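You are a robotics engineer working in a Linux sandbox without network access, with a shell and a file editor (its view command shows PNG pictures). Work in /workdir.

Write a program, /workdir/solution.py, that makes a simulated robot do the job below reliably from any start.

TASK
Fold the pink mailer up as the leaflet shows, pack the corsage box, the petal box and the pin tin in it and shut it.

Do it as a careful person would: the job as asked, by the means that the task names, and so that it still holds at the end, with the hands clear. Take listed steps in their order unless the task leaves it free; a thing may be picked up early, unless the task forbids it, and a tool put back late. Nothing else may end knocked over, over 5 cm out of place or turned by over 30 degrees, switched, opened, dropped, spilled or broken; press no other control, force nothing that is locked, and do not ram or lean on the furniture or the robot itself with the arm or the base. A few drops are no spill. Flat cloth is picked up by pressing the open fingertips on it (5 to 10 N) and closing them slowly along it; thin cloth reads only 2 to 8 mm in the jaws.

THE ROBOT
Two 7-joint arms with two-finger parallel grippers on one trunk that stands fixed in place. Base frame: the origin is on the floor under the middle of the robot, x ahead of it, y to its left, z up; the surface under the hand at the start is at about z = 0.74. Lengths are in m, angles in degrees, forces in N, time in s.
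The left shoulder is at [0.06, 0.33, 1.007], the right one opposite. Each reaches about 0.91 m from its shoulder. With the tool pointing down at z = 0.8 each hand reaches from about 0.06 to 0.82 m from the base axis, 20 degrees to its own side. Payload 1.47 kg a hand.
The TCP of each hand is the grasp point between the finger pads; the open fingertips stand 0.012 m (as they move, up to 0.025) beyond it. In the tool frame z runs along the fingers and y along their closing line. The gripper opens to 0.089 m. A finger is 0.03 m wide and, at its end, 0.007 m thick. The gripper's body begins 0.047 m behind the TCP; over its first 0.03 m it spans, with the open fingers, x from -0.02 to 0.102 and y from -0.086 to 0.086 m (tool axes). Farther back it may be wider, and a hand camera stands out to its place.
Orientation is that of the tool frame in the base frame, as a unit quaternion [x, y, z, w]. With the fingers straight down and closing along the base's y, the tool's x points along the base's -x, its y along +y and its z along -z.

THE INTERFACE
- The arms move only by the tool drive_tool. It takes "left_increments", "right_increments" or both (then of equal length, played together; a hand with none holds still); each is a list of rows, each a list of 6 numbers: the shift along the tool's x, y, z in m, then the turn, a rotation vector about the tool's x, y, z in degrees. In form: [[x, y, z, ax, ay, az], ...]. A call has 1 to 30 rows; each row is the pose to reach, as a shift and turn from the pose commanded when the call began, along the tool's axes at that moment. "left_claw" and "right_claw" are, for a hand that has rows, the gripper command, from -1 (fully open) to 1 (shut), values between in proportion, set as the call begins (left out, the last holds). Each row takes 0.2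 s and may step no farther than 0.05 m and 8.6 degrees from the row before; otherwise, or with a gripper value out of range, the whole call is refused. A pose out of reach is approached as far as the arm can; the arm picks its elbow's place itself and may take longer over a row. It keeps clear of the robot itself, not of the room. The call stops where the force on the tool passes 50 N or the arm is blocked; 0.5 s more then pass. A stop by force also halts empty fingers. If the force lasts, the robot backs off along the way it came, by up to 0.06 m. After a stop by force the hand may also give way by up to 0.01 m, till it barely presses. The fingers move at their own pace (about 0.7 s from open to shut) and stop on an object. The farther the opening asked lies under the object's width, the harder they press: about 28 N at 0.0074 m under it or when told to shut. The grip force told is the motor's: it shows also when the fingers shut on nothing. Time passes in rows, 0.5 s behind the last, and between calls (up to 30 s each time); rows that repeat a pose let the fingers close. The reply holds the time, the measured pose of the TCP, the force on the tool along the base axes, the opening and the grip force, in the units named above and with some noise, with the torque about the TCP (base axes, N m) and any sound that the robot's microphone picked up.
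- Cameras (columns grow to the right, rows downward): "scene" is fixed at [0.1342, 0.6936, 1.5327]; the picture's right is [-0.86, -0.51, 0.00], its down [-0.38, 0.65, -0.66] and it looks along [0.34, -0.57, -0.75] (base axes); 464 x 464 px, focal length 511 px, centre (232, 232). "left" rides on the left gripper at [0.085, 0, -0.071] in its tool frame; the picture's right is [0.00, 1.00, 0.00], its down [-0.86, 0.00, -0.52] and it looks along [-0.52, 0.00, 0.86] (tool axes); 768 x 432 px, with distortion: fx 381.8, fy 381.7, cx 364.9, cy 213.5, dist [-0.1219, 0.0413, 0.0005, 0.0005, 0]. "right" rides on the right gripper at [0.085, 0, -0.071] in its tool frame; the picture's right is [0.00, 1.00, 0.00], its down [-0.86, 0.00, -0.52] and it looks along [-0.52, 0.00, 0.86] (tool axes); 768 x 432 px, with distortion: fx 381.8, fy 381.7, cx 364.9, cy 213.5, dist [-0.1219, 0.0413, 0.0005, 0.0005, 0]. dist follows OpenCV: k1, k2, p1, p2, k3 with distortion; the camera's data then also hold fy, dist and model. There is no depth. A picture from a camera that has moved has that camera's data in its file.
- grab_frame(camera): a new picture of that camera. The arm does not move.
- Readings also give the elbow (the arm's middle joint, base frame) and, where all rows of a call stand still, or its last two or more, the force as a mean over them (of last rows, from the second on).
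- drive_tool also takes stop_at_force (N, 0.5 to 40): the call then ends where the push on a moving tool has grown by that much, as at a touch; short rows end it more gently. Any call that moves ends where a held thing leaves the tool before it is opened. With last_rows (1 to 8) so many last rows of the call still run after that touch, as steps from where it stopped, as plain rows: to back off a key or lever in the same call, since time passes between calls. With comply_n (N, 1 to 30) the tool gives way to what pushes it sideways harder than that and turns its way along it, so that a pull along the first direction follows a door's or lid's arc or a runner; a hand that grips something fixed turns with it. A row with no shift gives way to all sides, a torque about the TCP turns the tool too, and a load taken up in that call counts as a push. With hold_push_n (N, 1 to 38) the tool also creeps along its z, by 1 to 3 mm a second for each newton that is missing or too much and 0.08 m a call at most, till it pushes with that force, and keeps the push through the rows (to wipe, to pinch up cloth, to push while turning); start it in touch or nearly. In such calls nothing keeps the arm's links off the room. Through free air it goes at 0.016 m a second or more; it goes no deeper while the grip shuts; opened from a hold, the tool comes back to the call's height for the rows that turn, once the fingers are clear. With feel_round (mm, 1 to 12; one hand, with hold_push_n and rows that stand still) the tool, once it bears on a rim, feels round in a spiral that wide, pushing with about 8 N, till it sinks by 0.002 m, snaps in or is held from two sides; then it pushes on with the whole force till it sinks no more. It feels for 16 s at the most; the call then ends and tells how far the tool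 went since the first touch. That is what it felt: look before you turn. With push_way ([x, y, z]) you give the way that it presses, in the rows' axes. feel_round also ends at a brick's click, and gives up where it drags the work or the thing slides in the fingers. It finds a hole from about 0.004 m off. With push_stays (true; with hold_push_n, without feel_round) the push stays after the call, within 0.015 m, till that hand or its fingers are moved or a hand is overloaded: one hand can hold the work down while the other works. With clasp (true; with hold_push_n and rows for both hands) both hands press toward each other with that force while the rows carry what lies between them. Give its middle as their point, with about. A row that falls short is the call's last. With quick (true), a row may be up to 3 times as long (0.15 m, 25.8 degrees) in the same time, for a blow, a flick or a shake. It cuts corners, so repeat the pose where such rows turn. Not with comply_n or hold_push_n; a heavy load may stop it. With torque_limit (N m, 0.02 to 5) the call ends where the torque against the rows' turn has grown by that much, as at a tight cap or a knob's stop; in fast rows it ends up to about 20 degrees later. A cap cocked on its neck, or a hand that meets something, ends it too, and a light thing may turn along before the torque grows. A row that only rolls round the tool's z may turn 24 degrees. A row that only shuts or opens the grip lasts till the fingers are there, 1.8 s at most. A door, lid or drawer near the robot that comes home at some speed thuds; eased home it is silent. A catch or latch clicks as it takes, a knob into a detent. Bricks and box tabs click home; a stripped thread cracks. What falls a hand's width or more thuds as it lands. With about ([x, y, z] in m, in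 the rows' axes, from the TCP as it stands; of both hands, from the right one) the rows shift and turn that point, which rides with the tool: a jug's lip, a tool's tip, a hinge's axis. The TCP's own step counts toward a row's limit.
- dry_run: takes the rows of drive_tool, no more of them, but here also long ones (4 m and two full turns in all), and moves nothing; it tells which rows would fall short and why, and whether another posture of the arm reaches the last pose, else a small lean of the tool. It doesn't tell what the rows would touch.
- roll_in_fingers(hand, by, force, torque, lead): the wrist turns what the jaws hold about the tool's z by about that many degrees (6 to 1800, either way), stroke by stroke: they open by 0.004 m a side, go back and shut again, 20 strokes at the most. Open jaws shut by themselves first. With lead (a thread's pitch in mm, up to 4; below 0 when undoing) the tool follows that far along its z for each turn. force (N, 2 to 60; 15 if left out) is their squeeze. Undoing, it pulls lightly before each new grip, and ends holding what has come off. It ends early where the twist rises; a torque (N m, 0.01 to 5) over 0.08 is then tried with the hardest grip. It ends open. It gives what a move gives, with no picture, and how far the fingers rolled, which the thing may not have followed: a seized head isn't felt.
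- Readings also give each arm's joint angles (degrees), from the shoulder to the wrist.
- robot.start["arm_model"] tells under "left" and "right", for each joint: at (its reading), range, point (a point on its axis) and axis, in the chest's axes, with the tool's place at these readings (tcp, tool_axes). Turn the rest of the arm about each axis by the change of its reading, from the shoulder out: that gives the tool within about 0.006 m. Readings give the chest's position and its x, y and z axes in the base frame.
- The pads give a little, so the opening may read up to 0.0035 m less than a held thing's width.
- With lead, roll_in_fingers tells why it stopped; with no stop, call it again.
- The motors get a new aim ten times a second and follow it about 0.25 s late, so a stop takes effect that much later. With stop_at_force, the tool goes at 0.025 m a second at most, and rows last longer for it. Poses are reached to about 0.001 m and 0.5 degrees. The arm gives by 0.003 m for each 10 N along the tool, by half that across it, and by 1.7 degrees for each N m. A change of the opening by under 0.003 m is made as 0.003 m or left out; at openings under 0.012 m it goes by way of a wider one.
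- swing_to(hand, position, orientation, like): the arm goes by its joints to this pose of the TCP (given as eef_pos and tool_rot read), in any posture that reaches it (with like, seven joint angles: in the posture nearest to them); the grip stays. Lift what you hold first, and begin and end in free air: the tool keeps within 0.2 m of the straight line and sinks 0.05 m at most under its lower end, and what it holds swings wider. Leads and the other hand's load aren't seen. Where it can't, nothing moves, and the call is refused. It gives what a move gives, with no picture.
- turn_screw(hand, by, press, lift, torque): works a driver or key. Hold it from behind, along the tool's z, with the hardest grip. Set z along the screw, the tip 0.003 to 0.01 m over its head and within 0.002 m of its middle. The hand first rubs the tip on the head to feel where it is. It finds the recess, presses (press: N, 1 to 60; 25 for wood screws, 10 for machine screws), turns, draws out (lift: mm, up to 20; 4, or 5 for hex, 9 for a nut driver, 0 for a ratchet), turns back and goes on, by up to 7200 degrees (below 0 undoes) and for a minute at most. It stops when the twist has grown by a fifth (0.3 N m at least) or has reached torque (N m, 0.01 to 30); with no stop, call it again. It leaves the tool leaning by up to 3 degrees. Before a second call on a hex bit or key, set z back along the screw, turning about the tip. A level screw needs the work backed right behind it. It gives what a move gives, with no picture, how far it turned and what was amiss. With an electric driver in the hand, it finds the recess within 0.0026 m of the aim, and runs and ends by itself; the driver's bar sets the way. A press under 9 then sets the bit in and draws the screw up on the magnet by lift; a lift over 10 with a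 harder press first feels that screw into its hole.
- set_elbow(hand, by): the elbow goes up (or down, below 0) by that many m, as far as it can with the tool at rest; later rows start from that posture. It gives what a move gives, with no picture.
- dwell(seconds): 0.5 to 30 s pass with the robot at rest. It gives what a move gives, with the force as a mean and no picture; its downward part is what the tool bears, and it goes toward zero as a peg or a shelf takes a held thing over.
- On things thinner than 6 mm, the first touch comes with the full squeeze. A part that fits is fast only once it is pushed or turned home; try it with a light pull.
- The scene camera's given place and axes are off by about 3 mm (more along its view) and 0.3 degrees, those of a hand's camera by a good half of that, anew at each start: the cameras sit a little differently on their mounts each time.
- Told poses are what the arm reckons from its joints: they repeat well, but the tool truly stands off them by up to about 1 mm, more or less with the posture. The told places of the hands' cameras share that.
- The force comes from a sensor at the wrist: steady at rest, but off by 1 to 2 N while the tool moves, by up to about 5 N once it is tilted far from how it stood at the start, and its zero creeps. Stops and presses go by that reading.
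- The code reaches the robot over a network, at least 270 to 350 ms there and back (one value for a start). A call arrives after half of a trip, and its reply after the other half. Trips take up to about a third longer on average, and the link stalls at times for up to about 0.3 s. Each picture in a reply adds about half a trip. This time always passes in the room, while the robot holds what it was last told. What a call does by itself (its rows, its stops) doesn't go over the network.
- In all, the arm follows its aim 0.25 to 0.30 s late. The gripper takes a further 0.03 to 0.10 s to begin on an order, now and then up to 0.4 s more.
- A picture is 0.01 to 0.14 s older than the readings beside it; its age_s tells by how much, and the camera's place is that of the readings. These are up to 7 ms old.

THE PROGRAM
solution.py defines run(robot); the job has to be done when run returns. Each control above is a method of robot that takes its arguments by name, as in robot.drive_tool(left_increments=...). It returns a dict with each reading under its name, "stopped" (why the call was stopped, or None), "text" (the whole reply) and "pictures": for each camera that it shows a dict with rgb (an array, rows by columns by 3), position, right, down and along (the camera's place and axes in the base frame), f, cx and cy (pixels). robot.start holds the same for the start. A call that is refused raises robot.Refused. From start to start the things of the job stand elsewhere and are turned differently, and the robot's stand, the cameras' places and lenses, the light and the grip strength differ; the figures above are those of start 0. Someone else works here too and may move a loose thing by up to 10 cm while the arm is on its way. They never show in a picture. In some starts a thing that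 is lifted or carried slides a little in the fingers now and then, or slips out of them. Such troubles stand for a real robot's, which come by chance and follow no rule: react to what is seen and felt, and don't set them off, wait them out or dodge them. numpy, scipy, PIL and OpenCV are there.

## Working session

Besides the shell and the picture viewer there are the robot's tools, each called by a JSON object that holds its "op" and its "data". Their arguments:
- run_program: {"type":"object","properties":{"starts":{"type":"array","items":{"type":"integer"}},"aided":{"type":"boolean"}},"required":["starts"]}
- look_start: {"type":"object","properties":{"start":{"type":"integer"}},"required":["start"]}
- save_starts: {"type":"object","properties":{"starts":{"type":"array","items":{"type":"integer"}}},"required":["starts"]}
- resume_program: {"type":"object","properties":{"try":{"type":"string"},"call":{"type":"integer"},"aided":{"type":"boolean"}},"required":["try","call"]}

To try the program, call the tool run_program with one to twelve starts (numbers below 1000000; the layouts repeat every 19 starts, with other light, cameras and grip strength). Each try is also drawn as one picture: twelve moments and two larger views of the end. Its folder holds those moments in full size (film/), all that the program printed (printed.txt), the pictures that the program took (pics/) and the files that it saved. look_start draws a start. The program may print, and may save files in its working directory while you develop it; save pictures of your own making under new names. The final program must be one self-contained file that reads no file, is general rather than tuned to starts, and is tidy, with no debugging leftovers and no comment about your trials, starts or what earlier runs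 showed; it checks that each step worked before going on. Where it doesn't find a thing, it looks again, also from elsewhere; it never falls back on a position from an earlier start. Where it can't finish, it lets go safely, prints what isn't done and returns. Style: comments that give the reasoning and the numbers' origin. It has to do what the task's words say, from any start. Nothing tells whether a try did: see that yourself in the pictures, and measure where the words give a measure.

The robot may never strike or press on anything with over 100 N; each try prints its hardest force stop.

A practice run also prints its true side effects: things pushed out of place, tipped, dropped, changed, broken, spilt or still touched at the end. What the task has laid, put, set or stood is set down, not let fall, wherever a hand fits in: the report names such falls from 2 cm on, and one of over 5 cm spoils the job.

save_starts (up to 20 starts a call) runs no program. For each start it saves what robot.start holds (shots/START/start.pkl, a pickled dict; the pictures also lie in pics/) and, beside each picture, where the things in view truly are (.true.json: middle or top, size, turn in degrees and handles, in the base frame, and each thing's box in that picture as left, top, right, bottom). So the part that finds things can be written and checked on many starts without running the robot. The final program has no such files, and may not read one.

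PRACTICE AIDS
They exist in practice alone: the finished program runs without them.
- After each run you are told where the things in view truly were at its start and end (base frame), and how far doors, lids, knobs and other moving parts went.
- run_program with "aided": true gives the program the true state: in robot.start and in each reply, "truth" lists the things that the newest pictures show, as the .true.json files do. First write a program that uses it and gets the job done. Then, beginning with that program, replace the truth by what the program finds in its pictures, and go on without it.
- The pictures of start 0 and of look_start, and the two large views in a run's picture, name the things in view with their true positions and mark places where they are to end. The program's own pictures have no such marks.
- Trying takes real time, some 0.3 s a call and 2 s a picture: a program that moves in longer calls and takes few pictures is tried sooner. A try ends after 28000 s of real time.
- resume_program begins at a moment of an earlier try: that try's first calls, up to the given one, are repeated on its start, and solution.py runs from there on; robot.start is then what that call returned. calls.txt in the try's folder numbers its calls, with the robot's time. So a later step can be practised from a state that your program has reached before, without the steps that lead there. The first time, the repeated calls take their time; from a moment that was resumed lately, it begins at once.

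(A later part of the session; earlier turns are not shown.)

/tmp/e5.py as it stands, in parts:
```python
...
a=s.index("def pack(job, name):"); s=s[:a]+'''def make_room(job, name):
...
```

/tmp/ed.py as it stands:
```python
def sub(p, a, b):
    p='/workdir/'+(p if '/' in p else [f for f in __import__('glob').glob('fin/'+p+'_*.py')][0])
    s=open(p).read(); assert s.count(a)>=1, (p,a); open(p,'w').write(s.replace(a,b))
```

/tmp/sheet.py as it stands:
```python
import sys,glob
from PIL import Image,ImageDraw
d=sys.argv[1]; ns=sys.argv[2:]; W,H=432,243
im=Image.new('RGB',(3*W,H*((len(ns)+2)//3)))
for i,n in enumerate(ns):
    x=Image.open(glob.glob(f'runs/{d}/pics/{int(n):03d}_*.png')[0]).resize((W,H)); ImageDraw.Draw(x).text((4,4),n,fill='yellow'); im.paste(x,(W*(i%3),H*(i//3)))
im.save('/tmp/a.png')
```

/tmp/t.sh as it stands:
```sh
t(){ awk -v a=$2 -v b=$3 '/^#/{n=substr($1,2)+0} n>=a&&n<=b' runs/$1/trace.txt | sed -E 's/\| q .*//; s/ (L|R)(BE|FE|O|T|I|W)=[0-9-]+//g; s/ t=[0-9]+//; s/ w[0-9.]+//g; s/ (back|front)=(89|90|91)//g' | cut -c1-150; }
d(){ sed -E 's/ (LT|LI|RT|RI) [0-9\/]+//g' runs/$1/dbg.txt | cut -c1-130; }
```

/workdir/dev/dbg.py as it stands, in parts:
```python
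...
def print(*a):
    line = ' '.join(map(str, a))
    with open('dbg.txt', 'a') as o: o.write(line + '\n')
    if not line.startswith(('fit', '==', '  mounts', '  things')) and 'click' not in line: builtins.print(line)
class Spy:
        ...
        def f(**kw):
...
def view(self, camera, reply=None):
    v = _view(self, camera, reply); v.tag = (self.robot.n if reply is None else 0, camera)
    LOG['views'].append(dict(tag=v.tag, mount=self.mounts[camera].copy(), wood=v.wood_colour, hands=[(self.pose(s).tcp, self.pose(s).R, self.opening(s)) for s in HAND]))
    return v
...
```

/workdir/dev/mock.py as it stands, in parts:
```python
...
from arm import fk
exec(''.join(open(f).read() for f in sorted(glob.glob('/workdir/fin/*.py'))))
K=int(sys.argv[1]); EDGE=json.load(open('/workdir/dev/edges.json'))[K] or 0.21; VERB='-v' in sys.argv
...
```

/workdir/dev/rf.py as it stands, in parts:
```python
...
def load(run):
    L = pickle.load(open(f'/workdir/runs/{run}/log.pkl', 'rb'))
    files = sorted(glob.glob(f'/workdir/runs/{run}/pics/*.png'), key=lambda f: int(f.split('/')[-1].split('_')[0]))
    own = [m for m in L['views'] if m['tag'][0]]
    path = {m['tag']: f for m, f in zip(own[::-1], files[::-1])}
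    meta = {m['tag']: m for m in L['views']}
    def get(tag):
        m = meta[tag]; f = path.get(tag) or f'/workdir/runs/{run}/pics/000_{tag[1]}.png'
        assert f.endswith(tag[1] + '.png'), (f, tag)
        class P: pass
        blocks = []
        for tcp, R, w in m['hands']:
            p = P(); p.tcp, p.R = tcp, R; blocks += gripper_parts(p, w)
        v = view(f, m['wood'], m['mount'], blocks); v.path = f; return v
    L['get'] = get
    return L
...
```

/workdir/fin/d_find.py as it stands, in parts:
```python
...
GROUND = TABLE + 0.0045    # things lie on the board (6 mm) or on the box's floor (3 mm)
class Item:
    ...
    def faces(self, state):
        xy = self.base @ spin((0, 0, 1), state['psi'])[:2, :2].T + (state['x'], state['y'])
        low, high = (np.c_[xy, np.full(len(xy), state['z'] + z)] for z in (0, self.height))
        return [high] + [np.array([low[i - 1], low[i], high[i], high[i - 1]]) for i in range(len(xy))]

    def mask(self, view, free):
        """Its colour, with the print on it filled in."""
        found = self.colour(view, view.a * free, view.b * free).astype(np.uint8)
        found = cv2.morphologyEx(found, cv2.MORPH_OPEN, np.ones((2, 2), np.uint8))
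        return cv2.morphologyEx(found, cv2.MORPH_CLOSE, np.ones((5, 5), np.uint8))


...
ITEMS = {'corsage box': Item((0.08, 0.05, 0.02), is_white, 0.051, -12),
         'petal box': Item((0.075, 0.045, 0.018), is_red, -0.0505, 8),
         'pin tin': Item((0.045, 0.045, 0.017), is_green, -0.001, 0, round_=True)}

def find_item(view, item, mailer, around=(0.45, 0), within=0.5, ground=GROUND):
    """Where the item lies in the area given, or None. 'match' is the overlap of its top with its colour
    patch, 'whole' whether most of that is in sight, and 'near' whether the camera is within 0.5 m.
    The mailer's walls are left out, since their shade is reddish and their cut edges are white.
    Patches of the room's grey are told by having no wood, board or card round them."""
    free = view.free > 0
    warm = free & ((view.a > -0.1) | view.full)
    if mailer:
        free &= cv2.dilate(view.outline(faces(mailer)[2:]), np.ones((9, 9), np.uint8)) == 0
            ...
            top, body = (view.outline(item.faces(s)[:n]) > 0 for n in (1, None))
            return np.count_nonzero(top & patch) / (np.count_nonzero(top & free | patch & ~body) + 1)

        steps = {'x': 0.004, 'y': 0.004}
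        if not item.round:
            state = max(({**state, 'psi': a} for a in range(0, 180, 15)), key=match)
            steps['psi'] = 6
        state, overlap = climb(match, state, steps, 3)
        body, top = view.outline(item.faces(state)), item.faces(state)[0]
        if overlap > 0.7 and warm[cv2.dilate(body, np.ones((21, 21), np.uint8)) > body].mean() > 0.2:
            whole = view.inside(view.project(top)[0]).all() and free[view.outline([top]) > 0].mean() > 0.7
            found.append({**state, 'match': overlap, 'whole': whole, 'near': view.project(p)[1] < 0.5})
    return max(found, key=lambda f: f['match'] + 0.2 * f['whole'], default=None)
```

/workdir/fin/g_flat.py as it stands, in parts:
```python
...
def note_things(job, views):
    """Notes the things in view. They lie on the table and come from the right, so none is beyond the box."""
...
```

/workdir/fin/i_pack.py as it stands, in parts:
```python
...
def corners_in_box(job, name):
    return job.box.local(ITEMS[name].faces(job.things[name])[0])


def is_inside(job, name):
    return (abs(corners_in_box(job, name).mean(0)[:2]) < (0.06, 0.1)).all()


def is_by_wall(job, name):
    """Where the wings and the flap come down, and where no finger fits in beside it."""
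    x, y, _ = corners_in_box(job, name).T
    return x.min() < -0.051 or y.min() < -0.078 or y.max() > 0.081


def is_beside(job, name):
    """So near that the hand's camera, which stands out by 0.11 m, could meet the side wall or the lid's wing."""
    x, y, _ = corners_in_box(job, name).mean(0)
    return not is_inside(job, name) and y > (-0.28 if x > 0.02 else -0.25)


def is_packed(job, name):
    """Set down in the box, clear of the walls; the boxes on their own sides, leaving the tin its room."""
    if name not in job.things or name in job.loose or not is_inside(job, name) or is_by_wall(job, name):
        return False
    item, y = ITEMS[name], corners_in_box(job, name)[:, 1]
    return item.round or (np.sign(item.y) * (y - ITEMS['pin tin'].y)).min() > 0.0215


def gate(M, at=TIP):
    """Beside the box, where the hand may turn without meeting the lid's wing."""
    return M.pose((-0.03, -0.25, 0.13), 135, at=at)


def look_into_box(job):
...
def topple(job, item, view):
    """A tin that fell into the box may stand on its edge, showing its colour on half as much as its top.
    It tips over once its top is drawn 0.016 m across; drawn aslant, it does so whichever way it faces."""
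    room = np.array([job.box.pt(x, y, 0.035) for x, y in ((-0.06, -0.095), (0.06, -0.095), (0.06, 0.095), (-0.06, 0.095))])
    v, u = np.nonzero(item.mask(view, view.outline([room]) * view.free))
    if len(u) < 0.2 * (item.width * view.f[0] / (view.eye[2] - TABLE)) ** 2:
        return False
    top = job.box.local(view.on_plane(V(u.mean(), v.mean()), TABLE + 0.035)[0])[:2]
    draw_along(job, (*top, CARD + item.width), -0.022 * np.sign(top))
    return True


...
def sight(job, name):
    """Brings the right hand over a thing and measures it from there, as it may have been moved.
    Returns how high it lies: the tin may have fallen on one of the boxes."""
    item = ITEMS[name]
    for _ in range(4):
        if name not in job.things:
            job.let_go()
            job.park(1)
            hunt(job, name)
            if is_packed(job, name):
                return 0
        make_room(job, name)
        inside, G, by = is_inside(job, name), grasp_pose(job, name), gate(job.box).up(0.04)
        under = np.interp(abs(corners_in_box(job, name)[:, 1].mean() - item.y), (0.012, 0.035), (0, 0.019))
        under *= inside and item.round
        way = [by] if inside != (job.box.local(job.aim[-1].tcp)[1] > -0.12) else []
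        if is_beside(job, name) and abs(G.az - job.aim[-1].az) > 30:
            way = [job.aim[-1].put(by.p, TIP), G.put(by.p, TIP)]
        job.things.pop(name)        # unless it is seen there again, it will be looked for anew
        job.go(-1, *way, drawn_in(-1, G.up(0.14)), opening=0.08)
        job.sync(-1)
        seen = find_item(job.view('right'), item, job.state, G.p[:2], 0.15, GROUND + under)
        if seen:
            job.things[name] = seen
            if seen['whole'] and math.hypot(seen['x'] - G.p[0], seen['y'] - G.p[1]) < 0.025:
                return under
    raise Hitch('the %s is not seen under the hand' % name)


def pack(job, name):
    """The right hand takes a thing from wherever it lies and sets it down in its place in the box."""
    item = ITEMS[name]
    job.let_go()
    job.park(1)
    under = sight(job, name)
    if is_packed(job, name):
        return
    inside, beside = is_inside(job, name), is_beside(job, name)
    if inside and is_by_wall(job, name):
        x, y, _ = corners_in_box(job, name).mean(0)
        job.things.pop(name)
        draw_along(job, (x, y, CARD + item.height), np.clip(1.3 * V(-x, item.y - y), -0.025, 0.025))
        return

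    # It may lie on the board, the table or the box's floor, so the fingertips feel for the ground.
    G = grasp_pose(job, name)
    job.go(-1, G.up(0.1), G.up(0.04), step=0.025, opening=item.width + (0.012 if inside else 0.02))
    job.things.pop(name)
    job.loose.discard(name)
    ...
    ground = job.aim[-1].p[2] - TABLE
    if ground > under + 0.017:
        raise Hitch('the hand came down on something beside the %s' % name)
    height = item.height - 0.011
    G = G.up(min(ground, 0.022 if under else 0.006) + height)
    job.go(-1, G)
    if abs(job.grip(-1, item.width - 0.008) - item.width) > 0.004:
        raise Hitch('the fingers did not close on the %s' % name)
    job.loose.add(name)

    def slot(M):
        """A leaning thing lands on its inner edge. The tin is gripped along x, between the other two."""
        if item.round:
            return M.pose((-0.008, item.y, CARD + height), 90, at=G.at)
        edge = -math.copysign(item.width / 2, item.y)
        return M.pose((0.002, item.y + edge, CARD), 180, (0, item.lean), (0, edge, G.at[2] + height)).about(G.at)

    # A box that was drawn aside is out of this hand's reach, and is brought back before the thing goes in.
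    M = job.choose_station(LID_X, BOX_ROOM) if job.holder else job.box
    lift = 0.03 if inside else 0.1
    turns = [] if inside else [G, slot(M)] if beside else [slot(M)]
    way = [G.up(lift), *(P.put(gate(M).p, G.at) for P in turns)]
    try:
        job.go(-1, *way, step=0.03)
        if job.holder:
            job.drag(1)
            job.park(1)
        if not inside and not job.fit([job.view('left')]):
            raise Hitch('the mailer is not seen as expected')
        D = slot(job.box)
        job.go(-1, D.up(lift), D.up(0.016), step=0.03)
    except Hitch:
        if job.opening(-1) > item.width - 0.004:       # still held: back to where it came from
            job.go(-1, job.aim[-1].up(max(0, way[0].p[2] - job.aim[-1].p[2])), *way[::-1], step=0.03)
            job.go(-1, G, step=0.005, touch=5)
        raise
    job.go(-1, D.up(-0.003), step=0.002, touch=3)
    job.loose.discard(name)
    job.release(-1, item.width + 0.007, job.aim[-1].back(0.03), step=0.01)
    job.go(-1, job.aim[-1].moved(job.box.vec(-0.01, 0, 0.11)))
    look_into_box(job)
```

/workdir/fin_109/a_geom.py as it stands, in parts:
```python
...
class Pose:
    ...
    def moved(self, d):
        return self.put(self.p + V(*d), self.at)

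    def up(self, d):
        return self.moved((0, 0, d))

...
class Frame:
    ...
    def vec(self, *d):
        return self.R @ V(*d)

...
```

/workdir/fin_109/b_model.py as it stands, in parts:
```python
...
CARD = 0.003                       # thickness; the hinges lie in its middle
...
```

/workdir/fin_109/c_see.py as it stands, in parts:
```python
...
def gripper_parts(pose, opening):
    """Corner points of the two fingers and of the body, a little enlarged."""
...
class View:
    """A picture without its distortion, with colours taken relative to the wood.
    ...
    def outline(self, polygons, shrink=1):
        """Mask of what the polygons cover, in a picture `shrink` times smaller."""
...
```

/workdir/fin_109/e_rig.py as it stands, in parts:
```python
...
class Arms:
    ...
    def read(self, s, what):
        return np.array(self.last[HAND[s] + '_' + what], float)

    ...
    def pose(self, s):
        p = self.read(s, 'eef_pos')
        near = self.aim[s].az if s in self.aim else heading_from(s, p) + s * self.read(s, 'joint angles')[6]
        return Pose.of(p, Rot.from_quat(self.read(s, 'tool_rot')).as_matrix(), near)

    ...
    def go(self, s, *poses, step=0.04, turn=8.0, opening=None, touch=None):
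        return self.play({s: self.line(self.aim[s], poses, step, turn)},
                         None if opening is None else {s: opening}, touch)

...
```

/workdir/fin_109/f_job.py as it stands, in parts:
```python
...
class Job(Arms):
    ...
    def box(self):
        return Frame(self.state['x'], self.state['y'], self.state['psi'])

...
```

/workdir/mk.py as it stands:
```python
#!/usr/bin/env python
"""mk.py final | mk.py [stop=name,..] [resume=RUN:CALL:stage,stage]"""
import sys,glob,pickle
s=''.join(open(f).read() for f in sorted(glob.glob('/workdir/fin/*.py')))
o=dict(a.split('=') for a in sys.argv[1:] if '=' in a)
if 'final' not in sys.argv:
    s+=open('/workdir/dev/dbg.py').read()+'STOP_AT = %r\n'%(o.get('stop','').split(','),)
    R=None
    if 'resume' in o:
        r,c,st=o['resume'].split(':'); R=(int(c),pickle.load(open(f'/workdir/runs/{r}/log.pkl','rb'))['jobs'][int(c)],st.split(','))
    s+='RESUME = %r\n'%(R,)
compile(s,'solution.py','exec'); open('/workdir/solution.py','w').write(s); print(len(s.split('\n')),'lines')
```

```bash
cd /workdir && . /tmp/t.sh; d 113_start147 | head -40; ls runs/113_start147/pics | grep right.png | head -24 | tr '\n' ' '
```

```text
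== pack('pin tin',) #266 t=0
fit #275 q=0.94 n=144 err 0.7 0.8 0.1
== DROPPED pin tin [-13. -76.  26.] (-31.0, 62)
packing the pin tin: dropped for the test; looking again
fit #291 q=0.97 n=400 err 0.9 -0.0 0.2 lid -8/-7 LW 6/7
packing the pin tin: trying again
== pack('pin tin',) #291 t=573
== hunt('pin tin',) #293 t=578
fit #297 q=0.87 n=303 err -0.3 1.0 -0.0
== draw_along((np.float64(-0.014739969480469416), np.float64(-0.07064027349461904), 0.048), array([0.022, 0.022])) #297 t=583
fit #301 q=0.82 n=255 err 2.7 -0.1 -0.4
fit #314 q=0.94 n=292 err 0.5 0.5 0.2
fit #318 q=0.86 n=301 err -0.4 1.4 0.0
== draw_along((np.float64(0.005983614824496778), np.float64(-0.06311946405580043), 0.02), array([-0.0077787,  0.025    ])) #321 t=
fit #325 q=0.79 n=273 err 2.4 -0.2 0.4
fit #339 q=0.96 n=299 err -0.2 -0.1 0.1
  things [('cor', [6.0, 50.0], [3.0, 49.0, 13.0]), ('pet', [4.0, -27.0], [4.0, -24.0, 12.0])]
packing the pin tin: trying again
== pack('pin tin',) #339 t=665
== hunt('pin tin',) #341 t=670
fit #345 q=0.86 n=306 err -1.1 0.5 -0.1
== hunt('pin tin',) #349 t=682
fit #353 q=0.86 n=299 err -1.1 0.7 -0.1
== hunt('pin tin',) #357 t=695
fit #361 q=0.87 n=299 err -1.2 0.7 -0.1
== hunt('pin tin',) #365 t=707
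fit #369 q=0.86 n=303 err -1.1 0.5 -0.1
packing the pin tin: the pin tin is not seen under the hand; looking again
fit #383 q=0.98 n=407 err -0.2 -0.4 0.1 lid -11/-10 LW 6/7
packing the pin tin: trying again
== pack('pin tin',) #383 t=730
== hunt('pin tin',) #385 t=735
fit #389 q=0.87 n=302 err -1.0 0.6 -0.1
== hunt('pin tin',) #393 t=747
fit #397 q=0.87 n=305 err -1.1 0.6 -0.1
== hunt('pin tin',) #401 t=759
fit #405 q=0.87 n=306 err -1.1 0.5 -0.1
== hunt('pin tin',) #409 t=772
fit #413 q=0.86 n=304 err -1.2 0.6 -0.1
packing the pin tin: the pin tin is not seen under the hand; looking again
315_right.png 333_right.png 338_right.png 343_right.png 348_right.png 362_right.png 365_right.png 370_right.png 374_right.png 389_right.png 394_right.png 398_right.png 402_right.png 406_right.png 411_right.png 415_right.png 419_right.png 423_right.png 429_right.png 434_right.png 439_right.png 443_right.png 447_right.png 451_right.png 
```

```bash
cd /workdir && python /tmp/sheet.py 113_start147 343 365 370 394 402 411
```

```text
(no output)
```

View /tmp/a.png

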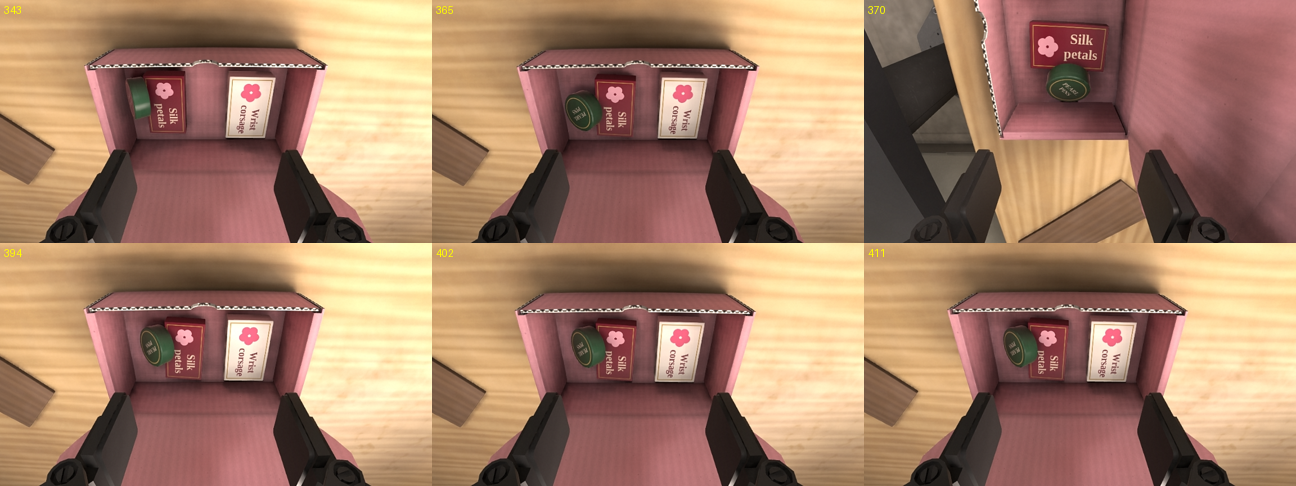

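```bash
cd /workdir && cat > /tmp/z2.py <<'E'
import glob,json,pickle,sys
src=''.join(open(f).read() for f in sorted(glob.glob('/workdir/fin/*.py')))
exec(src.replace("        body, top = view.outline(item.faces(state)), item.faces(state)[0]\n","        body, top = view.outline(item.faces(state)), item.faces(state)[0]; print('   cand',round(overlap,2),round(patch.sum()/body.sum(),2),round(state['x'],3),round(state['y'],3))\n"))
from PIL import Image
run='runs/113_start147'; L=pickle.load(open(run+'/log.pkl','rb'))
pics=sorted(glob.glob(run+'/pics/*.png')); print(len(pics),len(L['views']))
st=[f for f in L['fits'] if f['tags'][0][0]>340][0]['fit'][0]
ims=[]
for p,lv in list(zip(pics,L['views'])):
    pass
rv=[v for v in L['views'] if v['tag'][1]=='right']; rp=[p for p in pics if 'right' in p]; print(len(rv),len(rp))
for p,lv in zip(rp,rv):
    n=int(p.split('/')[-1].split('_')[0])
    if n not in (365,370,394,398): continue
    pic=json.load(open(p[:-4]+'.json')); pic['rgb']=np.array(Image.open(p).convert('RGB'))
    class P: pass
    blocks=[]
    for t,R,o in lv['hands']:
        P.tcp,P.R=t,R; blocks+=gripper_parts(P,o)
    v=View(pic,lv['mount'],lv['wood'],blocks); print(n,lv['tag'])
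    for g in (0,0.019): print(g,find_item(v,ITEMS['pin tin'],st,ground=GROUND+g))
    im=v.rgb.copy(); im[ITEMS['pin tin'].mask(v,v.free>0)>0]=(0,255,0); ims.append(im)
Image.fromarray(np.vstack([np.hstack(ims[:2]),np.hstack(ims[2:])])).resize((1152,648)).save('/tmp/a.png')
E
python /tmp/z2.py 2>&1 | sed -E 's/np.float64//g; s/([0-9]\.[0-9]{3})[0-9]+/\1/g'
```

```text
124 122
70 70
365 (317, 'right')
   cand 0.93 0.82 0.45 0.134
0 {'x': (0.449), 'y': (0.134), 'z': 0.744, 'psi': 0, 'match': (0.933), 'whole': np.True_, 'near': np.True_}
   cand 0.92 0.69 0.44 0.137
0.019 {'x': (0.440), 'y': (0.137), 'z': 0.763, 'psi': 0, 'match': (0.918), 'whole': np.True_, 'near': np.True_}
370 (321, 'right')
   cand 0.95 0.82 0.448 0.131
0 {'x': (0.447), 'y': (0.131), 'z': 0.744, 'psi': 0, 'match': (0.950), 'whole': np.True_, 'near': np.True_}
   cand 0.89 0.69 0.447 0.135
0.019 {'x': (0.447), 'y': (0.135), 'z': 0.763, 'psi': 0, 'match': (0.893), 'whole': np.True_, 'near': np.True_}
394 (344, 'right')
   cand 0.82 0.72 0.444 0.145
0 {'x': (0.444), 'y': (0.145), 'z': 0.744, 'psi': 0, 'match': (0.817), 'whole': np.True_, 'near': np.True_}
   cand 0.73 0.61 0.435 0.15
0.019 {'x': (0.434), 'y': (0.149), 'z': 0.763, 'psi': 0, 'match': (0.726), 'whole': np.True_, 'near': np.True_}
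398 (348, 'right')
   cand 0.63 0.56 0.44 0.142
0 None
   cand 0.56 0.48 0.441 0.146
0.019 None
```

View /tmp/a.png

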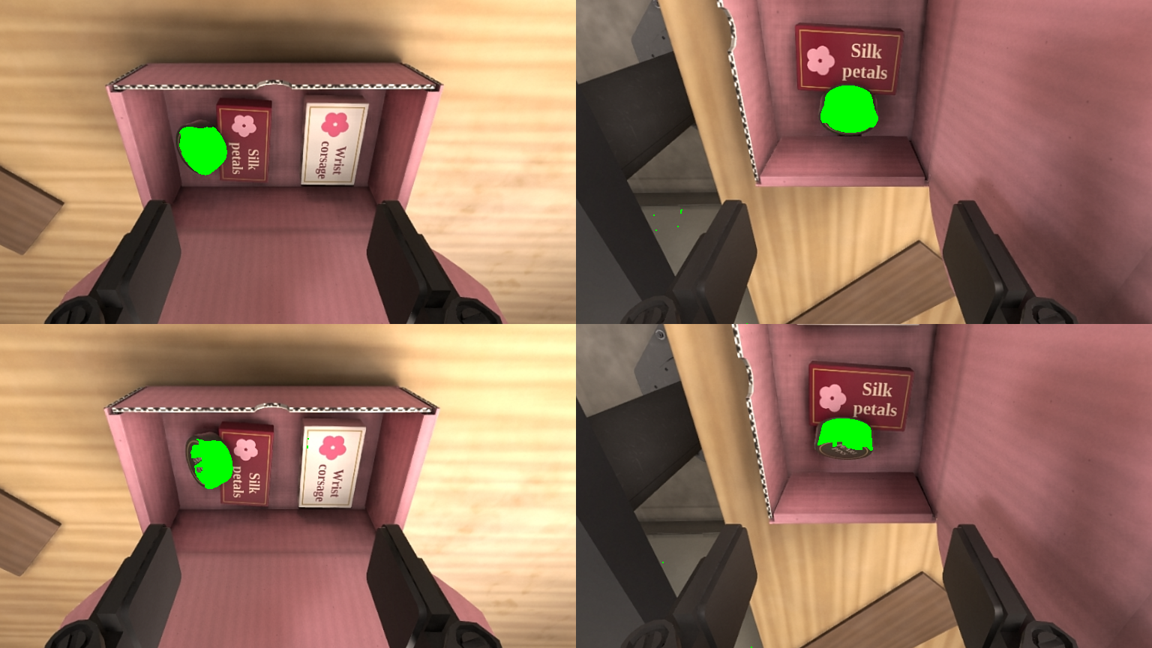

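```bash
cd /workdir && python - <<'E'
exec(open('/tmp/ed.py').read())
sub('d','''def find_item(view, item, mailer, around=(0.45, 0), within=0.5, ground=GROUND):''','''def find_item(view, item, mailer, around=(0.45, 0), within=0.5, ground=GROUND, least=0.7):''')
sub('d','if overlap > 0.7 and','if overlap > least and')
sub('i','''        seen = find_item(job.view('right'), item, job.state, G.p[:2], 0.15, GROUND + under)
''','''        least = 0.45 if under else 0.7        # leaning on a box, the tin mirrors the pink walls
        seen = find_item(job.view('right'), item, job.state, G.p[:2], 0.15, GROUND + under, least)
''')
sub('i','''    """The right hand takes a thing from wherever it lies and sets it down in its place in the box."""
    item = ITEMS[name]
''','''    """The right hand takes a thing from wherever it lies and sets it down in its place in the box.
    A tin that has fallen in and pushed a box askew is set on the table until that box is put right."""
    first = next(n for n in ITEMS if n == name or not is_packed(job, n))
    if not (name in job.things and is_inside(job, name)) and name not in job.loose:
        name = first
    item = ITEMS[name]
''')
sub('i','''    job.loose.add(name)

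    def slot(M):
        """A leaning thing lands on its inner edge. The tin is gripped along x, between the other two."""
        if item.round:
            return M.pose((-0.008, item.y, CARD + height), 90, at=G.at)
''','''    job.loose.add(name)
    out = inside and item.round and not all(is_packed(job, n) for n in ITEMS if n != name)

    def slot(M):
        """A leaning thing lands on its inner edge. The tin is gripped along x, between the other two."""
        if item.round:
            return M.pose((-0.008, -0.29 if out else item.y, CARD + height), 90, at=G.at)
''')
sub('i','''    lift = 0.03 if inside else 0.1
''','''    lift = 0.04 if inside and not out else 0.1
''')
sub('i','''        job.go(-1, D.up(lift), D.up(0.016), step=0.03)
''','''        job.go(-1, D.up(lift), D.up(0.03 if inside else 0.016), step=0.03)
''')
sub('i','''    job.go(-1, job.aim[-1].moved(job.box.vec(-0.01, 0, 0.11)))
    look_into_box(job)''','''    job.go(-1, job.aim[-1].moved(job.box.vec(-0.01, 0, 0.11)))
    if out:
        note_things(job, [job.view('right')])
        job.go(-1, gate(job.box).up(0.04))
    look_into_box(job)''')
E
python mk.py resume=100_start147:266:drop_pin_-75,pack_things,close_box; awk 'length>125' fin/*.py; grep -n "def view" -A3 fin/f_job.py | head -5; grep -n "def pose" -A8 fin/e_rig.py
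```

```text
2107 lines
55:    def view(self, camera, reply=None):
56-        picture = (reply or self.robot.grab_frame(camera=camera))['pictures'][camera]
57-        blocks = [part for s in HAND for part in gripper_parts(self.pose(s), self.opening(s))]
58-        view = View(picture, self.mounts[camera], self.woods.get(camera), blocks)
116:    def pose(self, s):
117-        p = self.read(s, 'eef_pos')
118-        near = self.aim[s].az if s in self.aim else heading_from(s, p) + s * self.read(s, 'joint angles')[6]
119-        return Pose.of(p, Rot.from_quat(self.read(s, 'tool_rot')).as_matrix(), near)
120-
121-    def sync(self, s):
122-        """Rows count from the commanded pose, which a stop resets to the measured one."""
123-        self.aim[s] = self.pose(s).about(self.aim[s].at if s in self.aim else (0, 0, 0))
124-
```

{"op": "resume_program", "data": {"try": "100_start147", "call": 266, "aided": true}}

```text
start 147: the program ran to its end; ended at 756 s after 171 calls; force stops 0; side effects: order pins was dropped, not set down; pin tin was let fall 9 cm into its place; picture: runs/114_start147/film.png
truly, at the start (base frame, m): pink mailer middle [0.524, 0.228, 0.741], turned -78.0 degrees; corsage box middle [0.531, -0.099, 0.756], turned -46.0 degrees; pink mailer inside top [0.528, 0.229, 0.743], turned -78.0 degrees; petal box middle [0.47, -0.159, 0.755], turned -46.0 degrees; pin tin middle [0.409, -0.218, 0.754], turned -46.0 degrees; pink mailer front wall middle [0.434, 0.208, 0.741], turned to 0.0 degrees (shut 90.0, open 0.0); order board middle [0.47, -0.159, 0.743], turned -46.0 degrees; pink mailer right front ear middle [0.462, 0.084, 0.741], turned to -0.0 degrees (shut 90.0, open 0.0); pink mailer left front ear middle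 [0.407, 0.333, 0.741], turned to -0.0 degrees (shut 90.0, open 0.0); pink mailer right outer wall middle [0.553, 0.096, 0.741], turned to 0.0 degrees (shut 90.0, open 0.0); pink mailer right wall top middle [0.56, 0.062, 0.741], turned to 0.0 degrees (shut 90.0, open 0.0); pink mailer left outer wall middle [0.495, 0.36, 0.741], turned to 0.0 degrees (shut 90.0, open 0.0); pink mailer back wall middle [0.615, 0.248, 0.741], turned to -0.0 degrees (shut 90.0, open 0.0); pink mailer right inner wall middle [0.568, 0.028, 0.741], turned to 0.0 degrees (shut 90.0, open 0.0); pink mailer left wall top middle [0.488, 0.394, 0.741], turned to 0.0 degrees (shut 90.0, open 0.0); pink mailer right back ear middle [0.641, 0.123, 0.741], turned to 0.0 degrees (shut 90.0, open 0.0)
truly, at the end (base frame, m): pink mailer middle [0.441, 0.199, 0.741], turned -90.0 degrees; corsage box middle [0.445, 0.249, 0.753], turned 0.0 degrees; pink mailer inside top [0.445, 0.199, 0.743], turned -90.0 degrees; petal box middle [0.442, 0.151, 0.752], turned 0.0 degrees; pin tin middle [0.423, 0.128, 0.769], turned -42.0 degrees; pink mailer left lid wing middle [0.509, 0.314, 0.865], turned to 6.8 degrees (shut 90.0, open 0.0); pink mailer right lid wing middle [0.512, 0.084, 0.865], turned to 0.1 degrees (shut 90.0, open 0.0); pink mailer right wall top middle [0.442, 0.099, 0.804], turned to 92.7 degrees (shut 90.0, open 0.0); pink mailer left wall top middle [0.441, 0.299, 0.804], turned to 93.1 degrees (shut 90.0, open 0.0); pink mailer right outer wall middle [0.442, 0.095, 0.773], turned to 89.6 degrees (shut 90.0, open 0.0); pink mailer left outer wall middle [0.441, 0.302, 0.773], turned to 89.6 degrees (shut 90.0, open 0.0); pink mailer right front ear middle [0.408, 0.099, 0.772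], turned to 89.5 degrees (shut 90.0, open 0.0); pink mailer right inner wall middle [0.442, 0.103, 0.773], turned to 86.6 degrees (shut 90.0, open 0.0); pink mailer left front ear middle [0.407, 0.299, 0.772], turned to 89.5 degrees (shut 90.0, open 0.0); pink mailer left inner wall middle [0.441, 0.295, 0.773], turned to 86.3 degrees (shut 90.0, open 0.0); pink mailer right back ear middle [0.476, 0.099, 0.772], turned to 89.5 degrees (shut 90.0, open 0.0)
truly, parts that move: pink mailer front wall turns from 90 (shut) to 0 (open) degrees: 0 at the start, 0 to 89.9 on the way, 89.9 at the end; pink mailer right front ear turns from 90 (shut) to 0 (open) degrees: -0 at the start, -0 to 89.5 on the way, 89.5 at the end; pink mailer left front ear turns from 90 (shut) to 0 (open) degrees: -0 at the start, -0 to 89.5 on the way, 89.5 at the end; pink mailer right outer wall turns from 90 (shut) to 0 (open) degrees: 0 at the start, 0 to 89.6 on the way, 89.6 at the end; pink mailer right wall top turns from 90 (shut) to 0 (open) degrees: 0 at the start, 0 to 92.7 on the way, 92.7 at the end; pink mailer left outer wall turns from 90 (shut) to 0 (open) degrees: 0 at the start, 0 to 89.6 on the way, 89.6 at the end; pink mailer back wall turns from 90 (shut) to 0 (open) degrees: -0 at the start, -0 to 89.3 on the way, 89.3 at the end; pink mailer right inner wall turns from 90 (shut) to 0 (open) degrees: 0 at the start, 0 to 86.6 on the way, 86.6 at the end
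packing the pin tin: dropped for the test; looking again
packing the pin tin: trying again
packing the pin tin: the pin tin is not seen under the hand; looking again
packing the pin tin: trying again
packing the pin tin: the pin tin is not seen under the hand; looking again
packing the pin tin: trying again
packing the pin tin: the pin tin is not seen under the hand; looking again
packing the pin tin: trying again
packing the pin tin: the pin tin is not seen under the hand; looking again
packing the pin tin: trying again
packing the pin tin: the pin tin is not seen under the hand; looking again
packing the pin tin: trying again
packing the pin tin: the pin tin is not seen under the hand; looking again
packing the pin tin: trying again
packing the pin tin: the pin tin is not seen under the hand; looking again
Stopped packing the pin tin did not work
```

```bash
cd /workdir && . /tmp/t.sh; d 114_start147 | head -14; t 114_start147 292 312 | cut -c1-110; ls runs/114_start147/pics | grep right.png | head -12 | tr '\n' ' '; python /tmp/sheet.py 114_start147 $(ls runs/114_start147/pics | grep right.png | sed -n '4,6p' | cut -c1-3)
```

```text
== pack('pin tin',) #266 t=0
fit #275 q=0.94 n=145 err 0.8 0.7 0.1
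== DROPPED pin tin [-18. -71.  29.] (-42.0, 10)
packing the pin tin: dropped for the test; looking again
fit #291 q=0.96 n=395 err 0.7 -0.0 0.2 lid -8/-7 LW 6/7
packing the pin tin: trying again
== pack('pin tin',) #291 t=572
== hunt('pin tin',) #293 t=578
fit #297 q=0.86 n=306 err -0.5 0.8 -0.0
packing the pin tin: the pin tin is not seen under the hand; looking again
fit #317 q=0.96 n=399 err 0.6 0.0 0.2 lid -8/-7 LW 6/7
packing the pin tin: trying again
== pack('pin tin',) #317 t=606
packing the pin tin: the pin tin is not seen under the hand; looking again
#292 swing:832 | l [-20, 240, 210] F[-3, 0, 1] | r [-16, -247, 240] F[0, 0, 0] | lid=-7 
#293 swing:832 | l [-20, 240, 210] F[-3, 0, 1] | r [-16, -247, 240] F[0, 0, 0] | lid=-7 
#294 hunt:1574 | l [-20, 240, 210] F[-3, 0, 0] | r [-28, -250, 195] F[1, 1, 0] | lid=-7 
#295 look_into_box:1530 | l [-20, 240, 210] F[-3, 0, 1] | r [-29, 0, 171] F[1, 0, 0] | lid=-7 
#298 hunt:1578 | l [-20, 240, 210] F[-3, 0, 1] | r [-30, -249, 195] F[1, 0, 0] | lid=-7 
#299 sight:1632 | l [-20, 240, 210] F[-3, 0, 1] | r [-9, -76, 164] F[1, 0, 0] | lid=-7 
#301 sight:1632 | l [-20, 240, 210] F[-2, 0, 1] | r [-17, -71, 164] F[1, 0, 0] | lid=-7 
#303 sight:1632 | l [-20, 240, 210] F[-2, 0, 1] | r [-18, -70, 164] F[1, 0, 0] | lid=-7 
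#305 sight:1632 | l [-20, 240, 210] F[-3, 0, 1] | r [-17, -70, 163] F[1, 0, 0] | lid=-7 
#307 clear:1030 | l [-20, 240, 210] F[-3, 0, 1] | r [-17, -70, 163] F[1, 0, 0] | lid=-7 
#308 clear:1036 | l [-20, 281, 258] F[-3, 0, 1] | r [-17, -70, 163] F[1, 0, 0] | lid=-7 
#309 clear:1030 | l [-20, 281, 259] F[-3, 0, 1] | r [-17, -70, 163] F[1, 0, 0] | lid=-7 
#310 clear:1036 | l [-20, 281, 259] F[-2, 0, 1] | r [-18, -70, 240] F[1, 0, 0] | lid=-7 
315_right.png 333_right.png 338_right.png 343_right.png 347_right.png 349_right.png 351_right.png 353_right.png 360_right.png 365_right.png 368_right.png 370_right.png 
```

View /tmp/a.png

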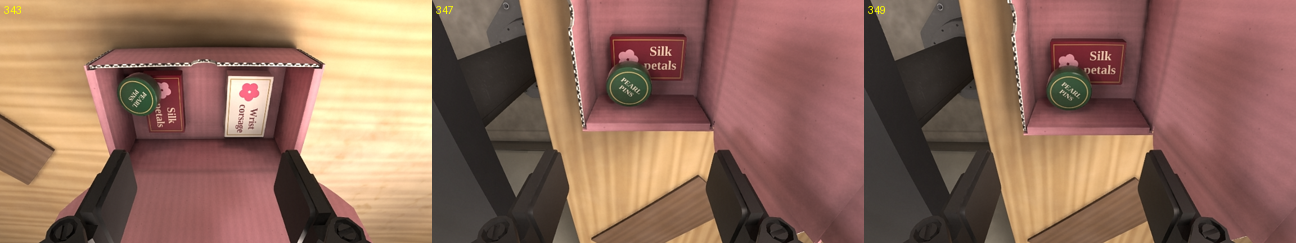

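```bash
cd /workdir && python - <<'E'
exec(open('/tmp/ed.py').read())
sub('i',"if seen['whole'] and math.hypot","if (seen['whole'] or inside) and math.hypot")
E
python mk.py resume=100_start147:266:drop_pin_-75,pack_things,close_box
```

```text
2107 lines
```

{"op": "resume_program", "data": {"try": "100_start147", "call": 266, "aided": true}}

```text
start 147: the program ran to its end; ended at 1011 s after 253 calls; force stops 0; side effects: order pins was dropped, not set down; pin tin was let fall 9 cm into its place; picture: runs/115_start147/film.png
truly, at the start (base frame, m): pink mailer middle [0.524, 0.228, 0.741], turned -78.0 degrees; corsage box middle [0.531, -0.099, 0.756], turned -46.0 degrees; pink mailer inside top [0.528, 0.229, 0.743], turned -78.0 degrees; petal box middle [0.47, -0.159, 0.755], turned -46.0 degrees; pin tin middle [0.409, -0.218, 0.754], turned -46.0 degrees; pink mailer front wall middle [0.434, 0.208, 0.741], turned to 0.0 degrees (shut 90.0, open 0.0); order board middle [0.47, -0.159, 0.743], turned -46.0 degrees; pink mailer right front ear middle [0.462, 0.084, 0.741], turned to -0.0 degrees (shut 90.0, open 0.0); pink mailer left front ear middle [0.407, 0.333, 0.741], turned to -0.0 degrees (shut 90.0, open 0.0); pink mailer right outer wall middle [0.553, 0.096, 0.741], turned to 0.0 degrees (shut 90.0, open 0.0); pink mailer right wall top middle [0.56, 0.062, 0.741], turned to 0.0 degrees (shut 90.0, open 0.0); pink mailer left outer wall middle [0.495, 0.36, 0.741], turned to 0.0 degrees (shut 90.0, open 0.0); pink mailer back wall middle [0.615, 0.248, 0.741], turned to -0.0 degrees (shut 90.0, open 0.0); pink mailer right inner wall middle [0.568, 0.028, 0.741], turned to 0.0 degrees (shut 90.0, open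 0.0); pink mailer left wall top middle [0.488, 0.394, 0.741], turned to 0.0 degrees (shut 90.0, open 0.0); pink mailer right back ear middle [0.641, 0.123, 0.741], turned to 0.0 degrees (shut 90.0, open 0.0)
truly, at the end (base frame, m): pink mailer middle [0.478, 0.203, 0.741], turned -90.0 degrees; corsage box middle [0.479, 0.251, 0.753], turned 0.0 degrees; pink mailer inside top [0.482, 0.203, 0.743], turned -90.0 degrees; petal box middle [0.496, 0.194, 0.752], turned -8.0 degrees; pin tin middle [0.502, 0.137, 0.751], turned -29.0 degrees; pink mailer right lid wing middle [0.553, 0.088, 0.864], turned to 0.1 degrees (shut 90.0, open 0.0); pink mailer left lid wing middle [0.55, 0.319, 0.865], turned to 6.6 degrees (shut 90.0, open 0.0); pink mailer right wall top middle [0.478, 0.103, 0.804], turned to 90.6 degrees (shut 90.0, open 0.0); pink mailer left wall top middle [0.477, 0.303, 0.804], turned to 92.2 degrees (shut 90.0, open 0.0); pink mailer right outer wall middle [0.478, 0.1, 0.773], turned to 89.6 degrees (shut 90.0, open 0.0); pink mailer right front ear middle [0.444, 0.103, 0.772], turned to 89.5 degrees (shut 90.0, open 0.0); pink mailer right inner wall middle [0.478, 0.107, 0.773], turned to 88.7 degrees (shut 90.0, open 0.0); pink mailer left outer wall middle [0.477, 0.307, 0.773], turned to 89.6 degrees (shut 90.0, open 0.0); pink mailer right back ear middle [0.512, 0.103, 0.772], turned to 89.5 degrees (shut 90.0, open 0.0); pink mailer left front ear middle [0.443, 0.303, 0.772], turned to 89.5 degrees (shut 90.0, open 0.0); pink mailer left inner wall middle [0.477, 0.299, 0.773], turned to 87.1 degrees (shut 90.0, open 0.0)
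truly, parts that move: pink mailer front wall turns from 90 (shut) to 0 (open) degrees: 0 at the start, 0 to 90.3 on the way, 90.1 at the end; pink mailer right front ear turns from 90 (shut) to 0 (open) degrees: -0 at the start, -0 to 89.5 on the way, 89.5 at the end; pink mailer left front ear turns from 90 (shut) to 0 (open) degrees: -0 at the start, -0 to 89.5 on the way, 89.5 at the end; pink mailer right outer wall turns from 90 (shut) to 0 (open) degrees: 0 at the start, 0 to 89.6 on the way, 89.6 at the end; pink mailer right wall top turns from 90 (shut) to 0 (open) degrees: 0 at the start, 0 to 92.7 on the way, 90.6 at the end; pink mailer left outer wall turns from 90 (shut) to 0 (open) degrees: 0 at the start, 0 to 89.6 on the way, 89.6 at the end; pink mailer back wall turns from 90 (shut) to 0 (open) degrees: -0 at the start, -0 to 89.7 on the way, 89.7 at the end; pink mailer right inner wall turns from 90 (shut) to 0 (open) degrees: 0 at the start, 0 to 88.7 on the way, 88.7 at the end
packing the pin tin: dropped for the test; looking again
packing the pin tin: trying again
packing the pin tin: trying again
packing the pin tin: trying again
packing the pin tin: trying again
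packing the pin tin: trying again
packing the pin tin: trying again
packing the pin tin: trying again
Stopped packing the pin tin did not work
```

```bash
cd /workdir && . /tmp/t.sh; d 115_start147 | grep -v '^fit' | sed -E 's/np.float64//g; s/([0-9]\.[0-9]{3})[0-9]+/\1/g' | head -40; t 115_start147 298 345 | cut -c1-100 | grep -v -E 'swing|look_into|hunt'
```

```text
== pack('pin tin',) #266 t=0
== DROPPED pin tin [-25. -76.  26.] (-16.0, 62)
packing the pin tin: dropped for the test; looking again
packing the pin tin: trying again
== pack('pin tin',) #291 t=573
== hunt('pin tin',) #293 t=578
== draw_along(((-0.025), (-0.070), 0.048), array([0.022, 0.022])) #297 t=582
== draw_along(((-0.005), (-0.065), 0.02), array([0.006, 0.025     ])) #321 t
  things [('cor', [5.0, 49.0], [3.0, 50.0, 13.0]), ('pet', [1.0, -38.0], [4.0, -27.0, 12.0])]
packing the pin tin: trying again
== pack('pin tin',) #339 t=663
== hunt('pin tin',) #341 t=667
== draw_along(((-0.003), (-0.051), 0.048), array([0.022, 0.022])) #345 t=672
== draw_along(((0.020), (-0.060), 0.02), array([-0.025,  0.025])) #369 t=719
  things [('cor', [6.0, 49.0], [3.0, 49.0, 13.0]), ('pet', [15.0, -10.0], [20.0, -9.0, 12.0])]
packing the pin tin: trying again
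== pack('pin tin',) #387 t=755
== hunt('pin tin',) #389 t=759
== draw_along(((0.024), (-0.059), 0.02), array([-0.025,  0.025])) #396 t=770
  things [('cor', [6.0, 49.0], [4.0, 49.0, 13.0]), ('pet', [15.0, -8.0], [19.0, -7.0, 12.0])]
packing the pin tin: trying again
== pack('pin tin',) #413 t=805
== hunt('pin tin',) #415 t=808
== draw_along(((0.025), (-0.061), 0.02), array([-0.025,  0.025])) #422 t=819
  things [('cor', [9.0, 49.0], [2.0, 49.0, 13.0]), ('pet', [16.0, -7.0], [18.0, -8.0, 12.0])]
packing the pin tin: trying again
== pack('pin tin',) #439 t=855
== hunt('pin tin',) #441 t=860
== draw_along(((0.023), (-0.063), 0.02), array([-0.025,  0.025])) #448 t=871
  things [('cor', [4.0, 48.0], [2.0, 48.0, 13.0]), ('pet', [11.0, -8.0], [18.0, -9.0, 12.0])]
packing the pin tin: trying again
== pack('pin tin',) #466 t=907
== hunt('pin tin',) #468 t=911
== draw_along(((0.025), (-0.060), 0.02), array([-0.025,  0.025])) #475 t=922
  things [('cor', [5.0, 48.0], [2.0, 47.0, 13.0]), ('pet', [14.0, -9.0], [18.0, -9.0, 12.0])]
packing the pin tin: trying again
== pack('pin tin',) #492 t=957
== hunt('pin tin',) #494 t=960
== draw_along(((0.025), (-0.061), 0.02), array([-0.025,  0.025])) #501 t=972
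  things [('cor', [5.0, 47.0], [1.0, 48.0, 13.0]), ('pet', [13.0, -9.0], [18.0, -9.0, 12.0])]
#298 draw_along:1543 | l [-19, 240, 210] F[-3, 0, 1] | r [-21, -238, 211] F[0, 0, 0] | lid=-7 
#299 hold:981 | l [-63, 57, 182] F[-2, 0, 1] | r [-21, -239, 211] F[0, 0, 0] | lid=-7 
#302 hold:986 | l [-58, 57, 102] F[-2, 0, 1] | r [-21, -239, 211] F[0, 0, 0] | lid=-7 
#303 hold:987 | l [-58, 58, 51] F[-2, 0, 1] | r [-21, -239, 211] F[0, 0, 0] | lid=-7 
#304 pinch:819 | l [-62, 58, 51] F[-2, 0, 1] | r [-24, -239, 211] F[0, 0, 0] | lid=-7 
#305 hold:990 | l [-61, 58, 51] F[-4, 0, 7] | r [-24, -239, 211] F[0, 0, 0] | lid=-7 
#306 draw_along:1546 | l [-61, 58, 51] F[-3, 0, 6] | r [-26, -70, 106] F[1, 0, 0] | lid=-7 
#307 draw_along:1547 | l [-61, 58, 51] F[-2, 0, 1] | r [-26, -70, 74] F[0, 1, 1] | lid=-7 
#308 draw_along:1550 | l [-62, 57, 51] F[-1, 0, 1] | r [-1, -49, 62] F[-2, -3, 13] | lid=-7 
#309 draw_along:1552 | l [-62, 57, 51] F[-2, 0, 2] | r [-19, -240, 202] F[1, 1, -1] | lid=-7 
#310 let_go:997 | l [-61, 56, 54] F[-2, 0, 0] | r [-18, -240, 202] F[0, 0, 0] | lid=-7 
#311 let_go:998 | l [-62, 58, 165] F[-1, 0, 1] | r [-19, -239, 202] F[0, 0, 0] | lid=-8 
#320 sight:1632 | l [-22, 241, 210] F[-3, 0, 1] | r [-5, -67, 163] F[1, 0, 0] | lid=-8 
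#322 draw_along:1543 | l [-22, 241, 210] F[-2, 0, 1] | r [-21, -239, 211] F[0, 0, 0] | lid=-8 
#323 hold:981 | l [-64, 57, 181] F[-2, 0, 1] | r [-21, -239, 211] F[0, 0, 0] | lid=-8 
#326 hold:986 | l [-59, 57, 103] F[-2, 0, 1] | r [-21, -239, 211] F[0, 0, 0] | lid=-8 
#327 hold:987 | l [-59, 56, 53] F[-2, 0, 1] | r [-21, -239, 211] F[0, 0, 0] | lid=-8 
#328 pinch:819 | l [-61, 56, 53] F[-2, 0, 1] | r [-23, -239, 211] F[0, 0, 0] | lid=-8 
#329 hold:990 | l [-63, 55, 53] F[-5, -1, 10] | r [-20, -239, 211] F[0, 0, 0] | lid=-8 
#330 draw_along:1546 | l [-62, 55, 53] F[-5, -1, 10] | r [-12, -65, 79] F[1, 0, 0] | lid=-8 
#331 draw_along:1547 | l [-62, 55, 53] F[-2, 0, 1] | r [-12, -65, 62] F[1, 0, 1] | lid=-8 
#332 draw_along:1550 | l [-62, 55, 53] F[-1, 1, 1] | r [-5, -39, 62] F[-2, -2, 12] | lid=-8 
#333 draw_along:1552 | l [-62, 55, 53] F[-2, 0, 1] | r [-20, -240, 202] F[0, 0, -1] | lid=-8 
#334 let_go:997 | l [-62, 55, 55] F[-2, 0, -1] | r [-19, -240, 202] F[0, 0, 0] | lid=-8 
#335 let_go:998 | l [-62, 57, 165] F[-1, -1, 1] | r [-24, -239, 202] F[0, 0, 0] | lid=-8 
```

```bash
cd /workdir && python - <<'E'
exec(open('/tmp/ed.py').read())
sub('i','''    if inside and is_by_wall(job, name):
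        x, y, _ = corners_in_box(job, name).mean(0)
''','''    x, y, _ = corners_in_box(job, name).mean(0)
    if inside and (x < -0.028 if item.round else is_by_wall(job, name)):      # no finger fits in beside it
''')
sub('i','''    """Where the wings and the flap come down, and where no finger fits in beside it."""''','''    """Where the wings and the flap come down."""''')
sub('i','''-0.022 * np.sign(top))''','''-np.sign(top + (0.02, 0)) * (0.018, 0.022))''')
E
python mk.py resume=100_start147:266:drop_pin_-75,pack_things,close_box
```

```text
2107 lines
```

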